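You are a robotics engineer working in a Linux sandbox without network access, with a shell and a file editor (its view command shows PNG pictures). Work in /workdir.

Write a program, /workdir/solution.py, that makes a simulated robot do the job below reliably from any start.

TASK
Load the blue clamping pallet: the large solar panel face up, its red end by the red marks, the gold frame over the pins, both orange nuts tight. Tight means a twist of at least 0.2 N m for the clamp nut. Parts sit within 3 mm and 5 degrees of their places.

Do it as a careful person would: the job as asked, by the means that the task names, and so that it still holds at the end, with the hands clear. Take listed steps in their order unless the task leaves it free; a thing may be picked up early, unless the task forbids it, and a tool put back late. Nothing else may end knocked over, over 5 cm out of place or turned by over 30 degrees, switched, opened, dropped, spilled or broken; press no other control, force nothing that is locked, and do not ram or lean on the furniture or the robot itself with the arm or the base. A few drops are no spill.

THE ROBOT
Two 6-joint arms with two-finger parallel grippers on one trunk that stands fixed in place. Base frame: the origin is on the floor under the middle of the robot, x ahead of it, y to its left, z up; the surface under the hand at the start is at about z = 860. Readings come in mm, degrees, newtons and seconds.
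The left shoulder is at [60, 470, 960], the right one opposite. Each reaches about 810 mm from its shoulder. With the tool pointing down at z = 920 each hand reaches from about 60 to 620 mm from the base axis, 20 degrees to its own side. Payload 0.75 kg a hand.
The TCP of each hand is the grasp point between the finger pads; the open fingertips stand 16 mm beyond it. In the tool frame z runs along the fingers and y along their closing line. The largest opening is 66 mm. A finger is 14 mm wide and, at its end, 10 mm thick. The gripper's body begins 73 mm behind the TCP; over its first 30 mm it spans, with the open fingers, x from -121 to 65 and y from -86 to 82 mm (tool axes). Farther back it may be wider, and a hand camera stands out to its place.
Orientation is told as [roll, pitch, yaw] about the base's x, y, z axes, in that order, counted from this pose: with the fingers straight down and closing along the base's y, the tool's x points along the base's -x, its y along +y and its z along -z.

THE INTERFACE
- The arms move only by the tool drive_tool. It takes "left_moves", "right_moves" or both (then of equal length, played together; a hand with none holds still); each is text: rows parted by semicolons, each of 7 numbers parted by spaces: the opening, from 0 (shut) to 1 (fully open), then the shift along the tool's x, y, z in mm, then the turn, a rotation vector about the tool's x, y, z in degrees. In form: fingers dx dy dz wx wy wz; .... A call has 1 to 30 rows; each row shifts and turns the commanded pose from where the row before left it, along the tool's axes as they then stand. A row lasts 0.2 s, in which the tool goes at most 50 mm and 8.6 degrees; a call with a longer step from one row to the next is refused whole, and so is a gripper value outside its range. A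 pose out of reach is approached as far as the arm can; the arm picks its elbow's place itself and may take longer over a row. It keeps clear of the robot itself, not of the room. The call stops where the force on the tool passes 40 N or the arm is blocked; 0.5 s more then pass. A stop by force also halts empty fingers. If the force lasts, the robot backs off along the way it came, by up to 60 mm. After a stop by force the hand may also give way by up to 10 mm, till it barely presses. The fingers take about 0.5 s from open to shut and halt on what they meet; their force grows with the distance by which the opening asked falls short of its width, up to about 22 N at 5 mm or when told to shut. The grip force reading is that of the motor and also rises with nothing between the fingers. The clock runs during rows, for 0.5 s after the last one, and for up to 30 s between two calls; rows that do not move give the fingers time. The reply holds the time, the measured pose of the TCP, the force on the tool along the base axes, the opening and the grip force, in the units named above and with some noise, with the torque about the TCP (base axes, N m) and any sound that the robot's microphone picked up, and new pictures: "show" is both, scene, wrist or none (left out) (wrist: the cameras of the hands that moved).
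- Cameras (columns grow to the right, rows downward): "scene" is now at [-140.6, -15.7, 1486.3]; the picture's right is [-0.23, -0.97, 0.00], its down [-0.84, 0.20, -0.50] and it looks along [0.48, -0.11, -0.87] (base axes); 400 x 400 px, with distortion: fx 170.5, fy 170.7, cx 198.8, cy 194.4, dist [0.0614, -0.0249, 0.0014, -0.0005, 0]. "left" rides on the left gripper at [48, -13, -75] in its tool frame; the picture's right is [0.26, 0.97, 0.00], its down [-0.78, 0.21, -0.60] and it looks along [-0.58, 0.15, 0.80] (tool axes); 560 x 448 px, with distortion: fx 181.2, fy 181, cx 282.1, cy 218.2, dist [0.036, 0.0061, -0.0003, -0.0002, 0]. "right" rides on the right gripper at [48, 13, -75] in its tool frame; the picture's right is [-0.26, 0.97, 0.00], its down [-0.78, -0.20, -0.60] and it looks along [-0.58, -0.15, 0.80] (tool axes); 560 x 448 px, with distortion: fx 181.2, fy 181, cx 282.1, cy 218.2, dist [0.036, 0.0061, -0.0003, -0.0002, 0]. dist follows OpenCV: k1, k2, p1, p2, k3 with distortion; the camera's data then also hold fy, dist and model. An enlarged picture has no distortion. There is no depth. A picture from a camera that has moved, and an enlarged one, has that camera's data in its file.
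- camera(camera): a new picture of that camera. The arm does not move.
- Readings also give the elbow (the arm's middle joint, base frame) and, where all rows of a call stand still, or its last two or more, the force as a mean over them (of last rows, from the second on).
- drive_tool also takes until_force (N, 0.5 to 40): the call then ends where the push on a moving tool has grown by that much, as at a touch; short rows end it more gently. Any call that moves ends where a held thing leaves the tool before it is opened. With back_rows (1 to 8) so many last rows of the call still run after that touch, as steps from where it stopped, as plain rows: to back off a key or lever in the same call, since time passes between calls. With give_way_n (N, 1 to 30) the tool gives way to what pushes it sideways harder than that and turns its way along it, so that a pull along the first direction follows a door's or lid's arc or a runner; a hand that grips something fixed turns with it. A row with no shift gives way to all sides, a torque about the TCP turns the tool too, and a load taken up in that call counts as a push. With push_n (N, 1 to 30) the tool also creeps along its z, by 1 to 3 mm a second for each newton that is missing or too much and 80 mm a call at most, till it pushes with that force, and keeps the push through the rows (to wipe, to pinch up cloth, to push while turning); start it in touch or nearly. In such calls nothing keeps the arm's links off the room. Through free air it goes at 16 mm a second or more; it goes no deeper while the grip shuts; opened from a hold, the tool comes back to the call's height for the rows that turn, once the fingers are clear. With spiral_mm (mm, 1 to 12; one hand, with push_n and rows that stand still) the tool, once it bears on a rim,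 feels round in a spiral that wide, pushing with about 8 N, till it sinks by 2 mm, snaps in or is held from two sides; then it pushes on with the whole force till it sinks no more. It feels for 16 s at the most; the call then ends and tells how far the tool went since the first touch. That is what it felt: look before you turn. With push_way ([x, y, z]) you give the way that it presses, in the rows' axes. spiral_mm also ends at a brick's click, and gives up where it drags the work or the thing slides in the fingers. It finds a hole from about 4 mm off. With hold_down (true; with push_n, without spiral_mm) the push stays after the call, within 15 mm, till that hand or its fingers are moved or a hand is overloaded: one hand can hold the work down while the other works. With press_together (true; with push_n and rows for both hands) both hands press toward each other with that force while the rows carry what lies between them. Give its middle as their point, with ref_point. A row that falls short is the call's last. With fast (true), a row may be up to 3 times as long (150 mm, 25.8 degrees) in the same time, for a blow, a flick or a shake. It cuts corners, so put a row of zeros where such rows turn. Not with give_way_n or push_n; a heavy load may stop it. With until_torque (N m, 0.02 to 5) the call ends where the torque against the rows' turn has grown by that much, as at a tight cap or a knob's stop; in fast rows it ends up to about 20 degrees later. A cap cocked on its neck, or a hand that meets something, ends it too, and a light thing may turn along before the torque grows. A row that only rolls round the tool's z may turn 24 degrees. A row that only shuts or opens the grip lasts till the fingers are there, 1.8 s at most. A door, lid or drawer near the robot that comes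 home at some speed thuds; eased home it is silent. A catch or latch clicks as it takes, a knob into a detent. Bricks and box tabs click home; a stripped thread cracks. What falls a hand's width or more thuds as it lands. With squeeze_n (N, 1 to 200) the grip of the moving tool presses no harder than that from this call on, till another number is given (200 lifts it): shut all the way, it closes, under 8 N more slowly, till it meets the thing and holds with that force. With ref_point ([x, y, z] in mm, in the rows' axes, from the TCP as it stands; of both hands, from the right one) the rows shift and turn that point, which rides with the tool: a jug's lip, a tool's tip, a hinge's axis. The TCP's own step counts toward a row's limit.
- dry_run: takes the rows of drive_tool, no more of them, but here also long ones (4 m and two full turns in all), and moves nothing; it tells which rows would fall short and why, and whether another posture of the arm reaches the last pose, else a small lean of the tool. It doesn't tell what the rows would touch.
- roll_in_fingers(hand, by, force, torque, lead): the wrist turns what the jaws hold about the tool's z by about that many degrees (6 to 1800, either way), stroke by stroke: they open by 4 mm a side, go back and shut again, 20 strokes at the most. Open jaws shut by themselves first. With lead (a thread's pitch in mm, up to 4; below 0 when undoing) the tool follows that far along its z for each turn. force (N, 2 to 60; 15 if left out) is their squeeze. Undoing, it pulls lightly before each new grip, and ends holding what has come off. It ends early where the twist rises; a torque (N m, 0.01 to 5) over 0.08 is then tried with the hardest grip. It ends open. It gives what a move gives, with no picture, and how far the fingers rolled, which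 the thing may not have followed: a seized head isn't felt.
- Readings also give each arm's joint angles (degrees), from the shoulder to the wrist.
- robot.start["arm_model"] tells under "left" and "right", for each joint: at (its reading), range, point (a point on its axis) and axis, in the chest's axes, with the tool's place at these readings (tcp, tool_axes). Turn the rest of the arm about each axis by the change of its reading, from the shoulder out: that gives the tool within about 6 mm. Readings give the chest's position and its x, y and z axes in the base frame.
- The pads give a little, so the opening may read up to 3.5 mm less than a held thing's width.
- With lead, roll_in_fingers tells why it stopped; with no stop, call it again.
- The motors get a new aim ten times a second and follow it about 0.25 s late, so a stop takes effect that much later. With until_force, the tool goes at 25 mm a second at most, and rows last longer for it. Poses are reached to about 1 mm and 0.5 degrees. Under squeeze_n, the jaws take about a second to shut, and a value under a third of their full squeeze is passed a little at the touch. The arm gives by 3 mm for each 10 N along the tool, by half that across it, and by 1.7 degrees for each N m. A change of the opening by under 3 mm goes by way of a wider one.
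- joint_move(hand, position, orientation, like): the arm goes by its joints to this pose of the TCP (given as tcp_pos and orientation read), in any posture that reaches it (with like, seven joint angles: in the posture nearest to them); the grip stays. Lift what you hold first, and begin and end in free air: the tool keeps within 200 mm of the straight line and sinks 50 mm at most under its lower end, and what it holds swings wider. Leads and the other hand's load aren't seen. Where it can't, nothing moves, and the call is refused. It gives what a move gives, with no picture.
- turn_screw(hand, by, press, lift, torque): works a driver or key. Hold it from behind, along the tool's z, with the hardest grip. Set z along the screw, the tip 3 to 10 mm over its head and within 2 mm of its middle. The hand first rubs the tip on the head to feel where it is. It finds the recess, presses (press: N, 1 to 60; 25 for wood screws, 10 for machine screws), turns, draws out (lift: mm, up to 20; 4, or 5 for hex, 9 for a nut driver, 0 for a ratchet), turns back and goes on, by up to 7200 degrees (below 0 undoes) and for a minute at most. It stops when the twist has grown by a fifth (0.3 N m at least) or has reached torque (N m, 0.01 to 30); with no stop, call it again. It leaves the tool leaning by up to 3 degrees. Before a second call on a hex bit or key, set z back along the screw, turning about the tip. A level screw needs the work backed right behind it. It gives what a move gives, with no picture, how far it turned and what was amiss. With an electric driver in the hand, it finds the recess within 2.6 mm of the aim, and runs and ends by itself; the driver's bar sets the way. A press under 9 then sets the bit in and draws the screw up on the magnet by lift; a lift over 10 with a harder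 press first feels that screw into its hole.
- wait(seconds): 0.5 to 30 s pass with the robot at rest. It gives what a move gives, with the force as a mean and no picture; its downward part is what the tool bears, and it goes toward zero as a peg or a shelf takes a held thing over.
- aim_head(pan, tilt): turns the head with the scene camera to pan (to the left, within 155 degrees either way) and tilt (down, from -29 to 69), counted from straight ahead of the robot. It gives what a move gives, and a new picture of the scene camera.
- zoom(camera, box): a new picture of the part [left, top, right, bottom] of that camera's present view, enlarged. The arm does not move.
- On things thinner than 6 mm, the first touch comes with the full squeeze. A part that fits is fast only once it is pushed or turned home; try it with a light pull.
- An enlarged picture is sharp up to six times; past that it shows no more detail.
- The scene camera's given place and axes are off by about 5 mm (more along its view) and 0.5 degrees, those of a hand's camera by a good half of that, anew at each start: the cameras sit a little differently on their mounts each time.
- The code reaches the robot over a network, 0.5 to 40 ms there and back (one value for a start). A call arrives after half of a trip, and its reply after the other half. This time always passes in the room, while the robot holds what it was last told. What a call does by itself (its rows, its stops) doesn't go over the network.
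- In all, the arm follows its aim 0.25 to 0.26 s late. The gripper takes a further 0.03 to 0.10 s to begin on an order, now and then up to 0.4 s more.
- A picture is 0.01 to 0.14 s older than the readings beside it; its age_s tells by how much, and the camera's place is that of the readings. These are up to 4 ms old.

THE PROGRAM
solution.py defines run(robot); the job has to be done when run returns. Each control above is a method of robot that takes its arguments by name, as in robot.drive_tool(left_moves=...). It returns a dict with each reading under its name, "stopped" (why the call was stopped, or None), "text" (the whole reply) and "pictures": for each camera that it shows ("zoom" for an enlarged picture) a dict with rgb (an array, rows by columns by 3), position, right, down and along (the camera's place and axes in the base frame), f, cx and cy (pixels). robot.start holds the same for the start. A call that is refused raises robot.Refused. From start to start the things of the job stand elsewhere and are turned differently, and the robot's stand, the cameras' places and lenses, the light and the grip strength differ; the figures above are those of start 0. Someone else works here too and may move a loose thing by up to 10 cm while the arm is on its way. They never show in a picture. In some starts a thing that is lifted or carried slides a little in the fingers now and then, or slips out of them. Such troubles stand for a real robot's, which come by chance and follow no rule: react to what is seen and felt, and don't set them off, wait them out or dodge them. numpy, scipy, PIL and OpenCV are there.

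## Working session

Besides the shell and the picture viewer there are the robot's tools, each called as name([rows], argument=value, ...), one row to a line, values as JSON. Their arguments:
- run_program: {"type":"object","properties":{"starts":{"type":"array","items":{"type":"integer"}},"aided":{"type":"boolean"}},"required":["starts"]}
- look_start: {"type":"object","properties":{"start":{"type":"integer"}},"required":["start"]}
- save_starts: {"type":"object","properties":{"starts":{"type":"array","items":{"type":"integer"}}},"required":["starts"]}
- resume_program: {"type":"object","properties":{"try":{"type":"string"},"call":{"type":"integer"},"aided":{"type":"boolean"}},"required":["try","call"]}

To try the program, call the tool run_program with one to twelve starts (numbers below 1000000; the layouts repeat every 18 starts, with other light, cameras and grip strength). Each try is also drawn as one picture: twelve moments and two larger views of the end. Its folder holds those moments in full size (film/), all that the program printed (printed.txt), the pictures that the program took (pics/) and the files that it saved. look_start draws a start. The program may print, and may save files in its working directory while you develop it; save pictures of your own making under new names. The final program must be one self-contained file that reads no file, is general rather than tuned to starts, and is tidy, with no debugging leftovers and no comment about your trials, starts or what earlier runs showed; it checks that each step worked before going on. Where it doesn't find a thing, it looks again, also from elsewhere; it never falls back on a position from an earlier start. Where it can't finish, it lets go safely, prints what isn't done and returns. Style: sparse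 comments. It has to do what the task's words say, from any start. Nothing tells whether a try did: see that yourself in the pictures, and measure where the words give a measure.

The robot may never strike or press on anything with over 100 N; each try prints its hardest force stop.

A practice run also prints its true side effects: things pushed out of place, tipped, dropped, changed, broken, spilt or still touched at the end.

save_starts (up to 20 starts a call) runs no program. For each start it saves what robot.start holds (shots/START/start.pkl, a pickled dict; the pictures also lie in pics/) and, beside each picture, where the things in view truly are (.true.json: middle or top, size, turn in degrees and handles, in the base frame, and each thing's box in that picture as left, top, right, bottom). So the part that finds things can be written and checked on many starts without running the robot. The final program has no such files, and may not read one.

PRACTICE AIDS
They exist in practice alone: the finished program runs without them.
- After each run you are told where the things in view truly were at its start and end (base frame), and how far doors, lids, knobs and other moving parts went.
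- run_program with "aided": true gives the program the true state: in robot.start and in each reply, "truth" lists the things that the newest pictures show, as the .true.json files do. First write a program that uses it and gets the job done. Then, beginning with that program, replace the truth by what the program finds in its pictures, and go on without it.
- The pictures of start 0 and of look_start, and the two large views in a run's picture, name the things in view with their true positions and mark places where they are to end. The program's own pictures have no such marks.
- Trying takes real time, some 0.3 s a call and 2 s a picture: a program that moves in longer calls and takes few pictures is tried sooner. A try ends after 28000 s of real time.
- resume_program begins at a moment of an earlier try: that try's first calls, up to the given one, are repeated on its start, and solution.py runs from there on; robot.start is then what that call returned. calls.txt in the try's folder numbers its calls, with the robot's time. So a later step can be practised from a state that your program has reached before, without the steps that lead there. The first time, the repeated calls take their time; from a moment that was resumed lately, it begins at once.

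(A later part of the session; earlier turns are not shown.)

```bash
cd /workdir && cat src/d_3_job.py
```

```text
# ---------------------------------------------------------------- the job

FIRM = (3, 3, 1, 0.5, 0.5, 2)
STROKE, NUT_GRIP = 160.0, 6.0
PITCH, LEAD_IN, NUT_CLEARANCE = 1.0, 1.25, 0.25
ENOUGH_TORQUE = (0.31, 0.29, 0.26, 0.24, 0.22, 0.21, 0.2, 0.2, 0.2)


class Job:
    def __init__(self, robot):
        self.arms = {hand: Arm(robot, hand) for hand in SIDE}
        self.bench = Bench(robot)
        self.plan = Planner(self.bench)
        self.arm = self.home = None
        self.surveyed = self.inspected = False

    # -------- seeing

    def calibrate(self):
        for arm in self.arms.values():
            arm.park()
            found = [arm.find_camera()]
            for yaw in (-60, 20):
                if found[-1][0] < 0.85:
                    arm.move(upright(330, 330 * SIDE[arm.hand], 1010, yaw * SIDE[arm.hand]))
                    found.append(arm.find_camera())
            arm.mount = max(found, key=lambda f: f[0])[1]
            arm.park()

    def survey(self):
        for arm in self.arms.values():
            arm.park()
        self.arm, self.inspected = None, False
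        for pan, tilt in ((0, 50), (-15, 56), (15, 44)):
            missing = [part for part in self.bench.survey(self.bench.scene_views(pan, tilt)) if part is not self.bench.board]
            if not missing:
                self.surveyed = True
                if self.bench.right is None:
                    for arm in self.arms.values():
                        arm.controls = self.bench.front + BENCH_DEPTH + 25
                    self.bench.right = min(part.footprint()[:, 1].min() for part in self.bench.loose()) - 22
                return
        raise Trouble("the %s cannot be found" % missing[0].name)

    def picture(self, *parts, margin=0.0):
        arm = self.arm
        if arm.held:
            self.bench.put(arm.held, arm.at @ arm.held_at)
        points = np.vstack([carry(part.T, part.shape.corners) for part in parts])
        return arm.view(np.vstack([points + (x, y, 0) for x in (-margin, margin) for y in (-margin, margin)]))

    def see(self, part, view=None, reach=0.0, doubt=None, anyhow=False):
        """Measure a part with the working hand's camera, searching within `reach` of where it was, and at any height and tilt if asked."""
        arm, bench = self.arm, self.bench
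        view = view or self.picture(part, margin=0.6 * reach)
        if arm.held not in (None, part):
            view = view.without(arm.held.solids())
        guesses = [part.T]
        if reach:
            places = bench.seek(part, [view], around(part.T, reach), [part.T[2, 3]], yaw_of(part.T) + np.arange(-16, 17, 4))
            guesses += [pose(T[:3, 3], turn((0, 0, yaw_of(T) - yaw_of(part.T))) @ part.T[:3, :3]) for T in places]
        if anyhow:
            tilts = [(0, 0, 0)] if part in bench.nuts else [(0, 0, 0), (17, 0, 0), (-17, 0, 0), (0, 12, 0), (0, -12, 0)]
            places = bench.seek(part, [view], around(part.T, reach), TABLE + np.arange(0, 31, 10), yaw_of(part.T) + np.arange(-16, 17, 4))
            guesses += [T @ pose(R=turn(tilt)) for T in places for tilt in tilts]
        fit = bench.fit(part, [view], guesses, doubt)
        if fit is None:
            raise Trouble("the %s is not where it was" % part.name)
        lies_flat = part.dragged and not arm.held and not doubt and fit.share > 0.7 and part.T[2, 3] < TABLE + 5
        bench.put(part, arm.level(fit.T) if lies_flat else fit.T)
        if part is arm.held:
            arm.held_at = inv(arm.at) @ part.T

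    def face(self, part, aside=0.0):
        """Bring the camera to where it shows the whole part."""
        way = part.T[:2, 3] - shoulder(self.arm.hand)[:2]
        self.arm.opening = 1.0
        self.arm.hover(upright(*part.T[:2, 3], TABLE + 110, np.degrees(np.arctan2(way[1], way[0]))) @ flat(70, aside, 0))

    def use(self, hand):
        """Make this arm the working one: the other goes aside, and this one takes its bearings on the pallet."""
        arm, pallet = self.arms[hand], self.bench.pallet
        if self.arm is not arm:
            if self.arm:
                self.arm.park()
            self.arm, sightings = arm, []
            for aside in (-45, 45) if arm.doubt[5, 5] > 1 else (0,):
                self.face(pallet, aside)
                self.see(pallet, reach=45)
                self.see(pallet)
                sightings.append(arm.sighting(pallet.T))
            arm.correct(lambda offsets: (sightings[0](offsets) - sightings[-1](offsets))[:2, 3], (0.7, 0.7))
            self.bench.put(pallet, sightings[-1](arm.offsets))
            if self.home is None:
                self.home = place_of(pallet.T)
            note("USE", hand, arm.offsets, np.sqrt(np.diag(arm.doubt)), brief(pallet.T))  # dev
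        return arm

    def inspect(self, part):
        """Measure how a part lies on others, such as the board: the room for the fingers depends on it."""
        board = self.bench.board
        self.use("right" if part.T[1, 3] < 40 else "left")
        self.face(part)
        self.see(part, reach=40, anyhow=True)
        self.see(part)
        if board.T is not None and np.linalg.norm(board.T[:2, 3] - part.T[:2, 3]) < 170:
            view = self.picture(board, margin=20).without(part.solids())
            guesses = self.bench.seek(board, [view], around(board.T, 35), [TABLE], yaw_of(board.T) + np.arange(-8, 9, 2))
            fit = self.bench.fit(board, [view], [board.T, *guesses])
            board.T = fit.T if fit else board.T
        self.inspected = True

    # -------- handling

    def approach(self, part, hand, k):
        """Bring the open fingers close over a part, set for its k-th grip."""
        arm, grip = self.use(hand), part.grips[k]
        note("TAKE", part.name, hand, k, untwist(grip @ pose((0, 0, TIP), DOWN)))  # dev
        arm.opening = part.opening / OPENING
        arm.hover(part.T @ grip)
        self.see(part, reach=35)
        if overreach(hand, part.T @ grip) > FULL_STRETCH - EASY_STRETCH or self.plan.taking(part)[list(SIDE).index(hand), k] > BARRED + 200:
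            raise Trouble("the %s needs another grip" % part.name)
        for above in (28, 14):
            if arm.lower(part.T @ grip, above):
                raise Trouble("the fingers met something over the %s" % part.name)
            self.see(part)

    def take(self, part, hand, k):
        """Close the fingers on a part. A grip that fails costs more from then on."""
        part.costs[k] += 5
        self.approach(part, hand, k)
        arm, grip = self.arm, part.grips[k]
        thin = part is self.bench.panel
        arm.lower(part.T @ grip, -4 if thin else 0, 8 if thin else 3)
        note("  down", arm.lack(part.T @ grip), arm.force)  # dev
        if -arm.lack(part.T @ grip)[2] > part.slack + 1.5:
            raise Trouble("the fingers did not get down beside the %s" % part.name)
        for _ in range(4):
            if arm.lack(part.T @ grip)[2] > (4 if thin else 1.5):
                arm.nudge(raised(part.T @ grip, -2 * thin))
        arm.bear(3 if thin else 0)
        arm.fingers(0)
        note("  shut", arm.width, arm.force, arm.lack(part.T @ grip))  # dev
        self.check_grip(part)
        arm.held, arm.held_at = part, inv(arm.at) @ part.T
        part.costs[k] -= 5

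    def check_grip(self, part):
        if not -4.5 < self.arm.width - part.width < 2.5:
            raise Trouble("the %s is not held" % part.name)

    def lift(self):
        arm = self.arm
        with contextlib.suppress(Trouble):
            self.see(arm.held, reach=8)
        arm.rise()
        self.check_grip(arm.held)
        self.see(arm.held)
        note("  held", untwist(inv(arm.held_at) @ pose((0, 0, TIP), DOWN)))  # dev

    def release(self):
        arm, part = self.arm, self.arm.held
        arm.bear(3)
        self.bench.put(part, arm.at @ arm.held_at)
        arm.held = None
        arm.fingers(part.opening)
        arm.rise()

    def lay_down(self):
        """Lay the held part on a free place of the table, from where it can be loaded."""
        arm, grip = self.arm, inv(self.arm.held_at)
        target = arm.above(flats(self.plan.best_place(arm.held, arm.hand, grip)) @ grip, TABLE)
        note("LAY", brief(target @ arm.held_at))  # dev
        arm.hover(target)
        arm.lower(target, -3, 8)
        self.release()

    def shift(self, part, hand, k, goal):
        """Bring a part to another place on the table; heavy ones slide there."""
        note("SHIFT", part.name, hand, k, place_of(part.T), goal)  # dev
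        planned, dragged = yaw_of(part.T), part.dragged and part.T[2, 3] < TABLE + 5
        self.take(part, hand, k)
        arm = self.arm
        if dragged:
            start = place_of(part.T)
            start[2] = planned + wrap(start[2] - planned)
            stops = flats(np.linspace(start, goal, 9)) @ inv(flats(start)) @ arm.at
            arm.move(*stops[1:], step=8)
            arm.nudge(stops[-1])
            self.check_grip(part)
            self.release()
        else:
            self.lift()
            self.lay_down()
        self.see(part, reach=20, anyhow=not dragged)

    def slide(self, part):
        """Draw a part out onto the bare table: under the shut fingertips, or with them in its window."""
        hand, lean, way = self.plan.best_slide(part)
        note("SLIDE", part.name, hand, lean, place_of(part.T), way)  # dev
        arm = self.use(hand)
        arm.opening = 1.0
        arm.hover(touch_pose(part, hand, lean))
        self.see(part, reach=20)
        arm.fingers(0)
        if not arm.lower(touch_pose(part, hand, lean), -5, 10):
            raise Trouble("the %s was not felt" % part.name)
        if not part.middle:
            way = way + 12 * unit(way)
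        start, steps = raised(arm.at, 0 if part.middle else 2), int(np.linalg.norm(way) / 4) + 1
        arm.trim = np.zeros(6)
        for k in range(1, steps + 1):
            z = min(start[2, 3], arm.at[2, 3]) if part.middle else start[2, 3]
            q = arm.joints_at(shifted(start, way * k / steps + (0, 0, z - start[2, 3])))
            arm.go([raised(arm.aim_for(q, q - arm.joints), -5 if part.middle else 0)])
            note("   slide", arm.at[:3, 3], arm.force)  # dev
        arm.rise()
        self.surveyed = False

    def align(self, seat, reach=0.0):
        """Measure the held part and the pallet in one picture. Tells the tool's goal and how far the part is off its seat."""
        arm, pallet = self.arm, self.bench.pallet
        self.check_grip(arm.held)
        view = self.picture(pallet, arm.held, margin=0.5 * reach)
        self.see(arm.held, self.picture(arm.held) if arm.held in self.bench.nuts else view)
        self.see(pallet, view, reach, (15, 15, 2, 1, 1, 8) if reach else FIRM)
        off = untwist(inv(pallet.T @ seat) @ arm.held.T)
        note("  off", off, arm.force)  # dev
        return pallet.T @ seat @ inv(arm.held_at), off

    def insert(self, seat, entry, play, depth):
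        """Lower the held part into its seat. It enters `entry` above it and must come within `depth` of it.
        Where it lands beside the seat, the next try is aimed that much the other way."""
        arm, lead = self.arm, np.zeros(3)
        arm.hover(self.bench.pallet.T @ seat @ inv(arm.held_at))
        target, off = self.align(seat, 25)
        if overreach(arm.hand, target) > FULL_STRETCH - EASY_STRETCH:
            raise Trouble("the pallet is out of reach")
        for above in (entry + 13, entry + 5):
            arm.lower(target, above)
            target, off = self.align(seat)
        for _ in range(7):
            arm.lower(shifted(target, lead), -4, entry + 8)
            target, off = self.align(seat)
            if off[2] < depth and np.abs(off[:2]).max() < play:
                return
            lead[:2] = np.clip(lead[:2] + 0.8 * arm.lack(target)[:2], -3, 3)
            arm.move(raised(arm.at, 7), step=5)
            target, off = self.align(seat)
        raise Trouble("the %s does not go into its place" % arm.held.name)

    def off_seat(self, part, seat):
        """How far a part that was let go on the pallet is off its seat."""
        pallet = self.bench.pallet
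        view = self.picture(pallet)
        self.see(part, self.picture(part) if part in self.bench.nuts else view)
        self.see(pallet, view.without(part.solids()), doubt=FIRM)
        off = untwist(inv(pallet.T @ seat) @ part.T)
        note("  SEATED", part.name, off)  # dev
        return off

    def place_panel(self, panel):
        """Lay the panel into its nest; where the fingers would meet the pallet first, it drops the last bit."""
        pallet, seat = self.bench.pallet, panel.seats[0]
        tips = corners((-7, 7, -36, 36, TIP, TIP))
        tips = np.vstack([tips, tips * (1, 0.76, 1)])
        stands = excess(pallet.depth(carry(pallet.T @ seat @ inv(self.arm.held_at), tips)).max(), 0)
        note("  stands", stands)  # dev
        self.insert(raised(seat, stands), 2, 1.3, 1.5)
        self.release()
        off = self.off_seat(panel, seat)
        if np.abs(off[:3]).max() < 1.6 and np.abs(off[3:5]).max() < 1.3 and abs(off[5]) < 3:
            panel.seat, panel.done, pallet.shape = seat, True, pallet_with_panel(*off[:2])

    def place_frame(self, frame):
        seat = frame.seats[0]
        self.insert(seat, 15, 2.5, 3)
        self.release()
        if np.abs(self.off_seat(frame, seat)).max() < 2.5:
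            frame.seat, frame.done, self.bench.pallet.shape = seat, True, PALLET_WITH_FRAME

    def place_nut(self, nut):
        """Set the held nut on a stud, the camera looking along the pallet and the wrist free to turn on."""
        arm, seat = self.arm, self.bench.open_seats(nut)[0]
        twisted = heading(arm.hand, self.bench.pallet.T @ seat @ pose(R=DOWN))[1]
        arm.held_at = pose(arm.held_at[:3, 3], DOWN)
        self.insert(seat @ flat(0, 0, 0, (twisted + 25) % 180 - 25 - twisted), 0, 1.8, 1.5)
        nut.seat = raised(seat, -LEAD_IN)
        self.screw(nut)

    # -------- the nuts

    def nut_gap(self, nut):
        """The height of a nut on its stud over the frame. The pallet may have swung round with it."""
        pallet = self.bench.pallet
        stud, view = carry(pallet.T, nut.seat[:3, 3]), self.picture(pallet, margin=20)
        turns = [pose(stud, turn((0, 0, by))) @ pose(-stud) @ pallet.T for by in (0, -7, -14, -21, -28)]
        fit = self.bench.fit(pallet, [view], turns, (5, 5, 2, 0.5, 0.5, 4), 0.75)
        if fit is None:
            raise Trouble("the pallet is not where it was")
        self.bench.put(pallet, fit.T)
        self.see(nut, reach=6)
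        x, y, z = carry(inv(pallet.T), nut.T[:3, 3])
        note("  nut at", x, y, z, brief(pallet.T), *tr(self.arm))  # dev
        if np.hypot(x - nut.seat[0, 3], y) > 4:
            raise Trouble("the nut is not on its stud")
        return z - FRAME_TOP

    def wind_back(self, nut, wrist):
        """Open the fingers and turn them back, well over the frame."""
        arm = self.arm
        arm.bear()
        arm.fingers(nut.opening)
        arm.move(arm.above(arm.at, self.bench.pallet.T[2, 3] + FRAME_TOP + 10))
        arm.roll(wrist - arm.joints[5])

    def regrip(self, nut, height):
        """Close the open fingers on a nut again, with their tips at this height."""
        arm = self.arm
        target = upright(*nut.T[:2, 3], height + TIP, sum(heading(arm.hand, arm.at)))
        arm.settle(target, (1, 1, 1.5))
        arm.fingers(0)
        note("  regrip", arm.lack(target))  # dev
        self.check_grip(nut)

    def screw(self, nut):
        """Run the gripped nut down its stud by counted turns. It stops just short of the frame, which thus stays level,
        and the loose pallet does not turn with it."""
        arm, gap, snug = self.arm, nut.seat[2, 3] - FRAME_TOP, False
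        arm.held = None
        for stroke in range(14):
            arm.bear(8 if gap > 4.5 else 5)
            while gap > NUT_CLEARANCE + 0.02 and arm.joints[5] < STROKE - 5 and not snug:
                by = min(STROKE - arm.joints[5], 360 * (gap - NUT_CLEARANCE) / PITCH, 360 if gap > 2.5 else 40)
                gap -= PITCH * by / 360
                nut.seat = flat(nut.seat[0, 3], 0, FRAME_TOP + gap)
                arm.roll(by)
                snug = gap < 2.5 and arm.torque > 0.19
                note("   run", gap, arm.torque) if gap < 2.5 else 0  # dev
            self.wind_back(nut, -STROKE)
            gap = max(gap, self.nut_gap(nut) - 1.6)
            if gap < NUT_CLEARANCE + 0.1 or snug and gap < 2.5:
                nut.down = True
                arm.rise()
                return
            self.regrip(nut, self.bench.pallet.T[2, 3] + FRAME_TOP + NUT_GRIP + 0.5 * gap)
            if stroke >= 4 and gap > 3.2:
                arm.held, arm.held_at, nut.seat = nut, inv(arm.at) @ nut.T, None
                raise Trouble("the nut does not take the thread")
        raise Trouble("the nut does not run down")

    def brace(self, nut, hand):
        """Keep the pallet from turning with the other hand, its fingers loosely round the other nut, and hand over to this one."""
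        pallet, other = self.bench.pallet, next(name for name in SIDE if name != hand)
        twin = next(each for each in self.bench.nuts if each is not nut)
        self.use(hand)
        stands = pallet.T
        arm = self.use(other)
        grip = inv(twin.seat) @ braces(nut)[self.plan.bracing(nut, pallet.T)[list(SIDE).index(other)].argmin()]
        arm.opening = 1.0
        arm.hover(raised(twin.T @ grip, 45))
        self.see(twin, reach=20)
        arm.lower(twin.T @ grip, 22)
        self.see(twin, reach=8)
        arm.lower(twin.T @ grip, 0, 3)
        arm.settle(twin.T @ grip, 2)
        arm.fingers(0)
        note("  BRACE", other, arm.width, arm.lack(twin.T @ grip), arm.force)  # dev
        self.check_grip(twin)
        arm.fingers(arm.width + 5)
        self.arm = self.arms[hand]
        self.bench.put(pallet, stands)

    def twist(self, last, gently):
        """Turn the gripped nut by steps till the wrist is at `last`, or the nut stalls and the fingers ride up on its
        corners. Tells the torque that it bore and whether it stalled."""
        arm, torques, narrowest = self.arm, [0.0], self.arm.width
        arm.bear(4)
        while arm.joints[5] < last - 5 and len(torques) < 50 and np.mean(torques[-3:]) < 0.37 and arm.width < narrowest + 0.19:
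            arm.roll(min(last - arm.joints[5], 6 if gently or max(torques) > 0.15 else 20))
            torques.append(arm.torque - np.median(arm.idle_torques))
            narrowest = min(narrowest, arm.width)
            note("   twist", "%.0f T %.2f w %.1f" % (arm.joints[5], torques[-1], arm.width), *tr(arm))  # dev
        stalled = arm.joints[5] < last - 5 and max(torques) > 0.15
        return np.median(torques[-3:]) if stalled and len(torques) > 5 else max(torques), stalled

    def tighten(self, nut, hand, k):
        """Twist a nut tight while the other hand steadies the pallet, keeping the gripper's long side away from that hand."""
        self.brace(nut, hand)
        self.approach(nut, hand, k)
        arm, torque, stalls, anchor = self.arm, 0.0, 0, nut.T[:2, 3]
        toward = yaw_of(self.bench.pallet.T) + (180 if nut.seat[0, 3] > 0 else 0)
        facing = wrap(arm.joints[5] + sum(heading(hand, arm.at)) - toward)
        first, last = np.clip((facing - 300, facing - 60) if facing > 0 else (facing + 60, facing + 300), -STROKE, STROKE)
        for _ in range(18):
            self.wind_back(nut, first - 10)
            for _ in range(2):
                arm.roll(5)
                arm.idle_torques.append(arm.torque)
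            self.see(nut, reach=6)
            self.regrip(nut, nut.T[2, 3] + NUT_GRIP)
            for _ in range(3):
                if np.linalg.norm(anchor - arm.at[:2, 3]) > 3:
                    arm.nudge(shifted(arm.at, np.r_[anchor - arm.at[:2, 3], 0]))
            nut.T = shifted(nut.T, np.r_[arm.at[:2, 3] - nut.T[:2, 3], 0])
            torque, stalled = self.twist(last, torque > 0.15 or stalls)
            note("TIGHT", torque, stalled, np.median(arm.idle_torques), arm.at[:2, 3] - anchor)  # dev
            if stalled and torque > ENOUGH_TORQUE[stalls]:
                nut.done = True
                self.hands_off()
                return
            stalls += stalled
            if stalls == len(ENOUGH_TORQUE):
                break
        raise Trouble("the nut does not come tight")

    # -------- the order of the work

    def pending(self):
        """The parts that are still to be loaded, in their order."""
        bench = self.bench
        if all(nut.down for nut in bench.nuts):
            nuts = sorted(bench.nuts, key=lambda nut: self.plan.loading(nut).min())
        else:
            nuts = sorted(bench.nuts, key=lambda nut: (nut.down, nut.seat is None, np.linalg.norm(nut.T[:2, 3] - bench.pallet.T[:2, 3])))
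        return [part for part in (bench.panel, bench.frame, *nuts) if not part.done]

    def load(self, part, hand, k):
        """The part's next step, with this hand and grip."""
        if part.down:
            self.tighten(part, hand, k)
            return
        self.take(part, hand, k)
        if part.seat is not None:
            self.screw(part)
        else:
            self.lift()
            {"panel": self.place_panel, "frame": self.place_frame, "nut": self.place_nut}[part.name](part)

    def prepare(self, part, later):
        """Move the pallet or the part, so that one grip reaches both the part and its seat."""
        move = self.plan.next_move(part, later)
        if move:
            self.shift(*move)
        elif part.seat is None:
            self.slide(part)
        else:
            raise Trouble("the pallet cannot be brought within reach")

    def bring_home(self):
        """Slide the pallet back toward where it stood. Tells whether it is as near as it can be brought."""
        def away(poses):
            turned = wrap(np.degrees(np.arctan2(poses[..., 1, 0], poses[..., 0, 0])) - self.home[2])
            return np.hypot(np.linalg.norm(poses[..., :2, 3] - self.home[:2], axis=-1), 1.5 * turned)

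        pallet = self.bench.pallet
        if away(pallet.T) < 32:
            return True
        best, hand, k, goal = self.plan.best_move(pallet, lambda poses: 5 * away(poses))
        if hand is None or away(flats(goal)) > away(pallet.T) - 10:
            return True
        self.shift(pallet, hand, k, goal)
        return False

    def advance(self):
        """Do the next piece of the job. Tells whether any was left."""
        bench = self.bench
        if not self.surveyed:
            self.survey()
        parts = self.pending()
        if not parts:
            return not self.bring_home()
        part = parts[0]
        if part.seat is None and not self.inspected:
            self.inspect(part)
        cost = self.plan.loading(part)
        if cost.min() < BARRED:
            hand, k = np.unravel_index(cost.argmin(), cost.shape)
            self.load(part, list(SIDE)[hand], part.seating[k])
        else:
            self.prepare(part, parts[1:])
        return True

    def hands_off(self):
        """Open the fingers and take the hands aside, the working one first."""
        for arm in sorted(self.arms.values(), key=lambda arm: arm is not self.arm):
            arm.held = None
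            if not arm.parked:
                for step in (arm.bear, lambda: arm.fingers(max(arm.width + 9, 38)), arm.rise, arm.park):
                    with contextlib.suppress(Trouble, arm.robot.Refused):
                        step()
        self.arm = None

    def let_go(self):
        """After a trouble: lay down what the hand carries, and take the hands away."""
        arm = self.arm
        self.surveyed = False
        with contextlib.suppress(Trouble):
            if arm and arm.held and arm.held.seat is None and (arm.at @ arm.held_at)[2, 3] > TABLE + 5:
                self.check_grip(arm.held)
                self.lay_down()
        self.hands_off()


def run(robot):
    job = Job(robot)
    bench, troubles = job.bench, []
    job.calibrate()
    for _ in range(40):
        try:
            if len(troubles) > 11 or not job.advance():
                break
        except (Trouble, robot.Refused) as trouble:
            note("TROUBLE", trouble)  # dev
            troubles.append(trouble)
            job.let_go()
    job.hands_off()
    left = [part.name for part in (bench.panel, bench.frame, *bench.nuts) if not part.done]
    if left:
        print("Not done: %s. Last trouble: %s." % (", ".join(left), troubles[-1] if troubles else "too many moves"))
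    else:
        print("The pallet is loaded and both nuts are tight.")
```

```bash
cd /workdir && cat src/a_geom.py src/c_arm.py
```

```text
"""Load the clamping pallet: solar panel, clamp frame, two nuts."""
import contextlib
import copy
import functools
import itertools

import cv2
import numpy as np
from scipy.spatial.transform import Rotation

TABLE = 860.0
TIP = 16.0
OPENING = 66.0
SIDE = {"left": 1, "right": -1}
DOWN = np.diag([-1.0, 1.0, -1.0])


class Trouble(Exception):
    pass


# ---------------------------------------------------------------- geometry

def turn(vec):
    return Rotation.from_rotvec(vec, degrees=True).as_matrix()


def rotvec(R):
    return Rotation.from_matrix(R[:3, :3]).as_rotvec(degrees=True)


def pose(p=(0, 0, 0), R=None):
    T = np.eye(4)
    T[:3, 3] = p
    if R is not None:
        T[:3, :3] = R
    return T


def flat(x, y, z, yaw=0.0):
    return pose((x, y, z), turn((0, 0, yaw)))


def flats(places):
    """Poses on the table from an array of (x, y, yaw)."""
    T = np.tile(flat(0, 0, TABLE), places.shape[:-1] + (1, 1))
    cos, sin = np.cos(np.radians(places[..., 2])), np.sin(np.radians(places[..., 2]))
    T[..., 0, 0], T[..., 0, 1], T[..., 1, 0], T[..., 1, 1], T[..., :2, 3] = cos, -sin, sin, cos, places[..., :2]
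    return T


def place_of(T):
    return np.r_[T[:2, 3], yaw_of(T)]


def twist(v):
    return pose(v[:3], turn(v[3:]))


def untwist(T):
    return np.r_[T[:3, 3], rotvec(T)]


def inv(T):
    return pose(-T[:3, :3].T @ T[:3, 3], T[:3, :3].T)


def carry(T, points):
    return np.asarray(points, float) @ T[:3, :3].T + T[:3, 3]


def carry_all(poses, points):
    return points @ np.swapaxes(poses[..., :3, :3], -1, -2) + poses[..., None, :3, 3]


def shifted(T, by):
    return pose(T[:3, 3] + by, T[:3, :3])


def yaw_of(T):
    return np.degrees(np.arctan2(T[1, 0], T[0, 0]))


def tilt_of(T):
    return np.degrees(np.arccos(np.clip(T[2, 2], -1, 1)))


def wrap(angle):
    return (angle + 180) % 360 - 180


def excess(value, limit):
    return np.maximum(value - limit, 0)


def unit(v):
    return v / np.maximum(np.linalg.norm(v, axis=-1, keepdims=True), 1e-9)


def corners(box):
    return np.array(list(itertools.product(box[0:2], box[2:4], box[4:6])), float)



# ---------------------------------------------------------------- the arms

UPPER_ARM, FOREARM, HAND = np.hypot(60, 300), 300.0, 200.0
FLANGE = np.array([[0, 0, 1.0], [0, 1, 0], [-1, 0, 0]])
EASY_STRETCH, FULL_STRETCH = 578.0, 597.0
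CLEAR, CLEAR_OF_CONTROLS = TABLE + 56, TABLE + 98


def shoulder(hand):
    return np.array([60.0, 470 * SIDE[hand], 960])


def forward(hand, q):
    upper = turn((0, 0, q[0])) @ turn((0, q[1], 0))
    fore = upper @ turn((0, q[2], 0))
    last = fore @ Rotation.from_euler("XYX", q[3:], degrees=True).as_matrix()
    return pose(shoulder(hand) + upper @ (60, 0, 300) + fore @ (FOREARM, 0, 0) + last @ (HAND, 0, 0), last @ FLANGE)


def wrist_place(hand, T):
    return T[..., :3, 3] - HAND * T[..., :3, 2] - shoulder(hand)


def arm_slopes(wrist):
    """How steeply the upper arm and the forearm rise, in radians."""
    d = np.minimum(np.linalg.norm(wrist, axis=-1), UPPER_ARM + FOREARM - 3)
    rise = np.arctan2(wrist[..., 2], np.linalg.norm(wrist[..., :2], axis=-1))
    return (rise + np.arccos((UPPER_ARM ** 2 + d ** 2 - FOREARM ** 2) / (2 * UPPER_ARM * d)),
            rise - np.arccos((FOREARM ** 2 + d ** 2 - UPPER_ARM ** 2) / (2 * FOREARM * d)))


def joints_for(hand, T):
    x, y, _ = wrist_place(hand, T)
    upper, fore = arm_slopes(wrist_place(hand, T))
    swing, lift, pitch = np.degrees([np.arctan2(y, x), np.arctan2(300, 60) - upper, -fore])
    wrist = (turn((0, 0, swing)) @ turn((0, pitch, 0))).T @ T[:3, :3] @ FLANGE.T
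    return np.r_[swing, lift, pitch - lift, Rotation.from_matrix(wrist).as_euler("XYX", degrees=True)]


def heading(hand, T):
    """The tool's yaw as (direction of the arm, twist of the wrist against it)."""
    wrist = wrist_place(hand, T)
    swing = np.degrees(np.arctan2(wrist[..., 1], wrist[..., 0]))
    yaw = np.degrees(np.arctan2(-T[..., 1, 0] - T[..., 0, 1], T[..., 1, 1] - T[..., 0, 0]))
    return swing, wrap(yaw - swing)


def overreach(hand, T):
    """How far tool poses lie beyond the arm's easy range; below zero within it. The wrist must stay bent."""
    wrist, along = wrist_place(hand, T), T[..., :3, 2]
    out, stretch = unit(wrist[..., :2]), np.linalg.norm(wrist, axis=-1)
    forward_lean, side_lean = (out * along[..., :2]).sum(-1), out[..., 0] * along[..., 1] - out[..., 1] * along[..., 0]
    slope = arm_slopes(wrist)[1]
    bend = forward_lean * np.sin(slope) - along[..., 2] * np.cos(slope) + 0.8 * np.abs(side_lean)
    return np.max([stretch - EASY_STRETCH, 2 * (np.abs(heading(hand, T)[1]) - 160), -200 * (forward_lean + 0.42), 200 * (0.3 - bend)], 0)


def within_reach(hand, T):
    wrist = wrist_place(hand, T)
    over = excess(np.linalg.norm(wrist[:2]), np.sqrt(FULL_STRETCH ** 2 - wrist[2] ** 2))
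    return shifted(T, np.r_[-over * unit(wrist[:2]), 0])


def softness(hand, q):
    """How far each joint's command must lead it: against gravity, and either way against friction."""
    reach = np.linalg.norm(carry(forward(hand, q), (0, 0, -30))[:2] - shoulder(hand)[:2])
    return np.array([0, -0.003 * reach, -0.3, 0, 0, 0]), np.array([0.12, 0.0018 * reach, 0.35, 0.12, 0.2, 0.12])


def upright(x, y, z, yaw):
    return pose((x, y, z), turn((0, 0, yaw)) @ DOWN)


def raised(T, by):
    return shifted(T, (0, 0, by))


class Arm:
    """One arm. `at` is where the tool really is; `aim` is the commanded pose, in the motors' own reckoning."""

    def __init__(self, robot, hand):
        self.robot, self.hand = robot, hand
        self.offsets = np.zeros(6)
        self.doubt = np.diag(np.square([0.3, 1.0, 1.0, 2.0, 2.0, 3.0]))
        self.mount = nominal_mount(hand)
        self.opening = 1.0
        self.held = self.held_at = None
        self.parked = False
        self.controls = np.inf
        self.trim = np.zeros(6)
        self.idle_torques = [0.05] * 3
        self.reset(robot.start[hand + "_tcp_pos"], 0)

    def reset(self, position, yaw):
        """Go by the joints to an upright pose in the usual posture; the commanded pose is then known."""
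        like = self.robot.start[self.hand + "_joint angles"]
        self.read(self.robot.joint_move(hand=self.hand, position=list(position), orientation=[0, 0, yaw], like=like))
        self.aim = upright(*position, yaw)

    def read(self, reply):
        s = -SIDE[self.hand]
        self.joints = np.array(reply[self.hand + "_joint angles"])[[0, 1, 3, 4, 5, 6]] * (s, 1, 1, s, 1, s) - (0, 0, 90, 0, 0, 0)
        self.at = forward(self.hand, self.joints + self.offsets)
        self.width = reply[self.hand + "_width"]
        self.force = np.array(reply[self.hand + "_ft_force"])
        self.torque = reply[self.hand + "_wrist_torque"][2]
        self.reply = reply

    def sighting(self, T):
        """Where a thing that is now seen at T lies, as a function of the joint offsets."""
        joints, seen = self.joints, inv(self.at) @ T
        return lambda offsets: forward(self.hand, joints + offsets) @ seen

    def correct(self, miss, noise):
        """Change the joint offsets so that miss(offsets) comes nearer to zero, unless it is too large to believe."""
        now = miss(self.offsets)
        slope = np.stack([(miss(self.offsets + 0.01 * e) - now) / 0.01 for e in np.eye(6)], 1)
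        self.doubt += np.eye(6) * 0.03 ** 2
        trust = np.linalg.inv(slope @ self.doubt @ slope.T + np.diag(np.square(noise)))
        if now @ trust @ now < 60:
            gain = self.doubt @ slope.T @ trust
            self.offsets = self.offsets - gain @ now
            self.doubt = self.doubt - gain @ slope @ self.doubt
            self.read(self.reply)

    def level(self, T):
        """Correct the joint offsets by a thing seen at T that lies flat on the table."""
        lies = self.sighting(T)
        self.correct(lambda offsets: np.r_[lies(offsets)[2, 3] - TABLE, np.degrees(lies(offsets)[:2, 2])], (0.6, 0.4, 0.4))
        return lies(self.offsets)

    def send(self, aims, **options):
        """Command these poses one after the other."""
        self.parked = False
        for k in range(0, len(aims), 30):
            rows = []
            for aim in aims[k:k + 30]:
                rows.append(" ".join("%.3f" % v for v in (self.opening, *untwist(inv(self.aim) @ aim))))
                self.aim = aim
            self.read(self.robot.drive_tool(**{self.hand + "_moves": ";".join(rows)}, **options))
            if self.reply["stopped"]:
                note("stopped", self.hand, self.reply["stopped"], self.at[:3, 3], self.force)  # dev
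                self.aim = forward(self.hand, self.joints)
                raise Trouble("the %s arm was stopped: %s" % (self.hand, self.reply["stopped"]))
            if np.linalg.norm(forward(self.hand, self.joints)[:3, 3] - self.aim[:3, 3]) > 50:
                raise Trouble("the %s arm does not follow" % self.hand)

    def go(self, aims, step=40):
        self.send([aim for start, end in zip([self.aim, *aims], aims) for aim in self.way(start, end, step, 8.4)])

    def way(self, start, end, step, angle):
        spin = sum(heading(self.hand, end)) - sum(heading(self.hand, start))
        lean = rotvec((turn((0, 0, spin)) @ start[:3, :3]).T @ end[:3, :3])
        shift = end[:3, 3] - start[:3, 3]
        n = int(max(np.linalg.norm(shift) / step, (abs(spin) + np.linalg.norm(lean)) / angle)) + 1
        return [within_reach(self.hand, pose(start[:3, 3] + shift * t, turn((0, 0, spin * t)) @ start[:3, :3] @ turn(lean * t)))
                for t in np.arange(1, n + 1) / n]

    def joints_at(self, T):
        return joints_for(self.hand, within_reach(self.hand, T)) - self.offsets

    def aim_for(self, q, motion):
        """The command that brings the joints to q when they get there by this motion."""
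        sag, play = softness(self.hand, q)
        return forward(self.hand, q + sag + self.trim + play * np.clip(wrap(motion) / 0.15, -1, 1))

    def move(self, *stops, step=25):
        path = [T for start, end in zip([self.at, *stops], stops) for T in self.way(start, end, step, min(7.0, step / 2))]
        joints = np.array([self.joints, *map(self.joints_at, path)])
        self.trim = np.zeros(6)
        self.go([self.aim_for(q, motion) for q, motion in zip(joints[1:], np.diff(joints, axis=0))])

    def above(self, T, level=None):
        """The pose, raised till the fingers and what they hold are over this level, or clear of all that stands there."""
        points = corners((-7, 7, -43, 43, TIP, TIP))
        if self.held:
            points = np.vstack([points, carry(self.held_at, self.held.shape.corners)])
        points = carry(T, points)
        level = level or (CLEAR_OF_CONTROLS if points[:, 0].max() > self.controls else CLEAR)
        return raised(T, excess(level, points[:, 2].min()))

    def rise(self):
        self.move(self.above(self.at), step=12)

    def hover(self, T):
        self.move(self.above(self.at), self.above(T), step=15 if self.held else 25)

    def nudge(self, target, free=False):
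        """A short move that also makes up for what the last one fell short; in free air that is a lasting error."""
        sag, play = softness(self.hand, self.joints)
        aimed = joints_for(self.hand, self.aim)
        lead = wrap(aimed - self.joints) - sag
        self.trim = np.clip(self.trim, lead - play, lead + play)
        if free:
            self.aim, self.trim = forward(self.hand, aimed - self.trim), np.zeros(6)
        q = self.joints_at(target)
        self.go([self.aim_for(q, q - self.joints)], 10)

    def settle(self, target, within):
        """Come to rest this near a target close by."""
        for _ in range(8):
            if (np.abs(self.lack(target)[:3]) < within).all():
                break
            self.nudge(target)
        self.nudge(self.at)

    def lack(self, target):
        return np.r_[target[:3, 3] - self.at[:3, 3], rotvec(target[:3, :3] @ self.at[:3, :3].T)]

    def lower(self, target, above=0.0, feel=0.0):
        """Come down in steps to `above` the target, keeping over it. Tells whether something was touched,
        which is expected only in the last `feel` mm."""
        friction = 4.0
        for _ in range(45):
            lack = self.lack(target)
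            height, aside = -lack[2] - above, np.linalg.norm(lack[:2])
            note("   low", lack, self.force, self.trim) if LOUD else 0  # dev
            if self.force[2] > friction + (4.5 if height < feel else 12):
                return True
            if height < 0.6:
                return False
            drop = float(np.clip(height / 3, 1.3, 9)) * (0.4 if aside > 1 + height / 5 else 1)
            before = self.at[2, 3]
            self.nudge(raised(target, above + height - drop), height > feel and self.force[2] < friction + 2)
            if before - self.at[2, 3] > 0.7 * drop:
                friction = np.clip(self.force[2], friction, friction + 1)
        return True

    def bear(self, depth=0.0):
        """Let the tool float where it is, or bear down by a command so many mm deeper."""
        self.trim = np.zeros(6)
        self.go([raised(self.aim_for(self.joints, np.zeros(6)), -depth)], 10)

    def roll(self, by, sink=0.0):
        n = int(abs(by) / 21) + 1
        self.send([self.aim @ flat(0, 0, sink * k / n, by * k / n) for k in range(1, n + 1)])

    def fingers(self, width):
        self.opening = float(np.clip(width / OPENING, 0, 1))
        self.go([self.aim] * 3)

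    def park(self):
        if not self.parked:
            self.opening, position, yaw = 1.0, (300, 440 * SIDE[self.hand], 1080), -20 * SIDE[self.hand]
            try:
                self.move(raised(self.at, excess(TABLE + 110, self.at[2, 3])), upright(*position, yaw))
            except Trouble:
                self.reset(position, yaw)
            self.parked = True

    def view(self, points=None):
        """The hand camera's picture with the fingers masked; with points, enlarged round them."""
        if points is None:
            pic = self.robot.camera(camera=self.hand)["pictures"][self.hand]
        else:
            whole = self.robot.start["pictures"][self.hand]
            box = box_round(whole, project(whole, carry(inv(self.at @ self.mount), points)), 3.5)
            pic = self.robot.zoom(camera=self.hand, box=box)["pictures"]["zoom"]
        fingers = [carry(self.at, finger_points(hull, side, self.width)) for side in (1, -1) for hull in FINGER_HULLS]
        view = View(pic, self.at @ self.mount).without(fingers)
        VIEWS.append(dict(pic=pic, at=view.at, tool=self.at, hidden=view.hidden, w=self.width, h=self.hand, fits=[]))  # dev
        return view

    def find_camera(self):
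        """Where the camera sits on the hand, from its picture of the open fingertips. Tells how well they showed."""
        pic = self.robot.zoom(camera=self.hand, box=[170, 120, 390, 295])["pictures"]["zoom"]
        view, tips = View(pic, nominal_mount(self.hand)), FingerTips(self.width)
        fit = max((Fit([view], tips, pose((x, y, 0)), (4, 4, 4, 0.2, 0.2, 0.2), (25, 12, 6, 3, 3))
                   for x in (-8, -4, 0, 4, 8) for y in (-5, 0, 5)), key=lambda f: f.count)
        note("camera", self.hand, (inv(fit.T) @ view.at)[:3, 3], fit.share)  # dev
        return fit.share, inv(fit.T) @ view.at


def box_round(pic, uv, most):
    size = np.array(pic["rgb"].shape[1::-1])
    low, high = np.clip(uv.min(0), 0, size), np.clip(uv.max(0), 0, size)
    span = size * np.clip(((high - low + 12) / size).max(), 1 / most, 1)
    corner = np.clip((low + high - span) / 2, 0, size - span)
    return [int(round(v)) for v in (*corner, *(corner + span))]
```

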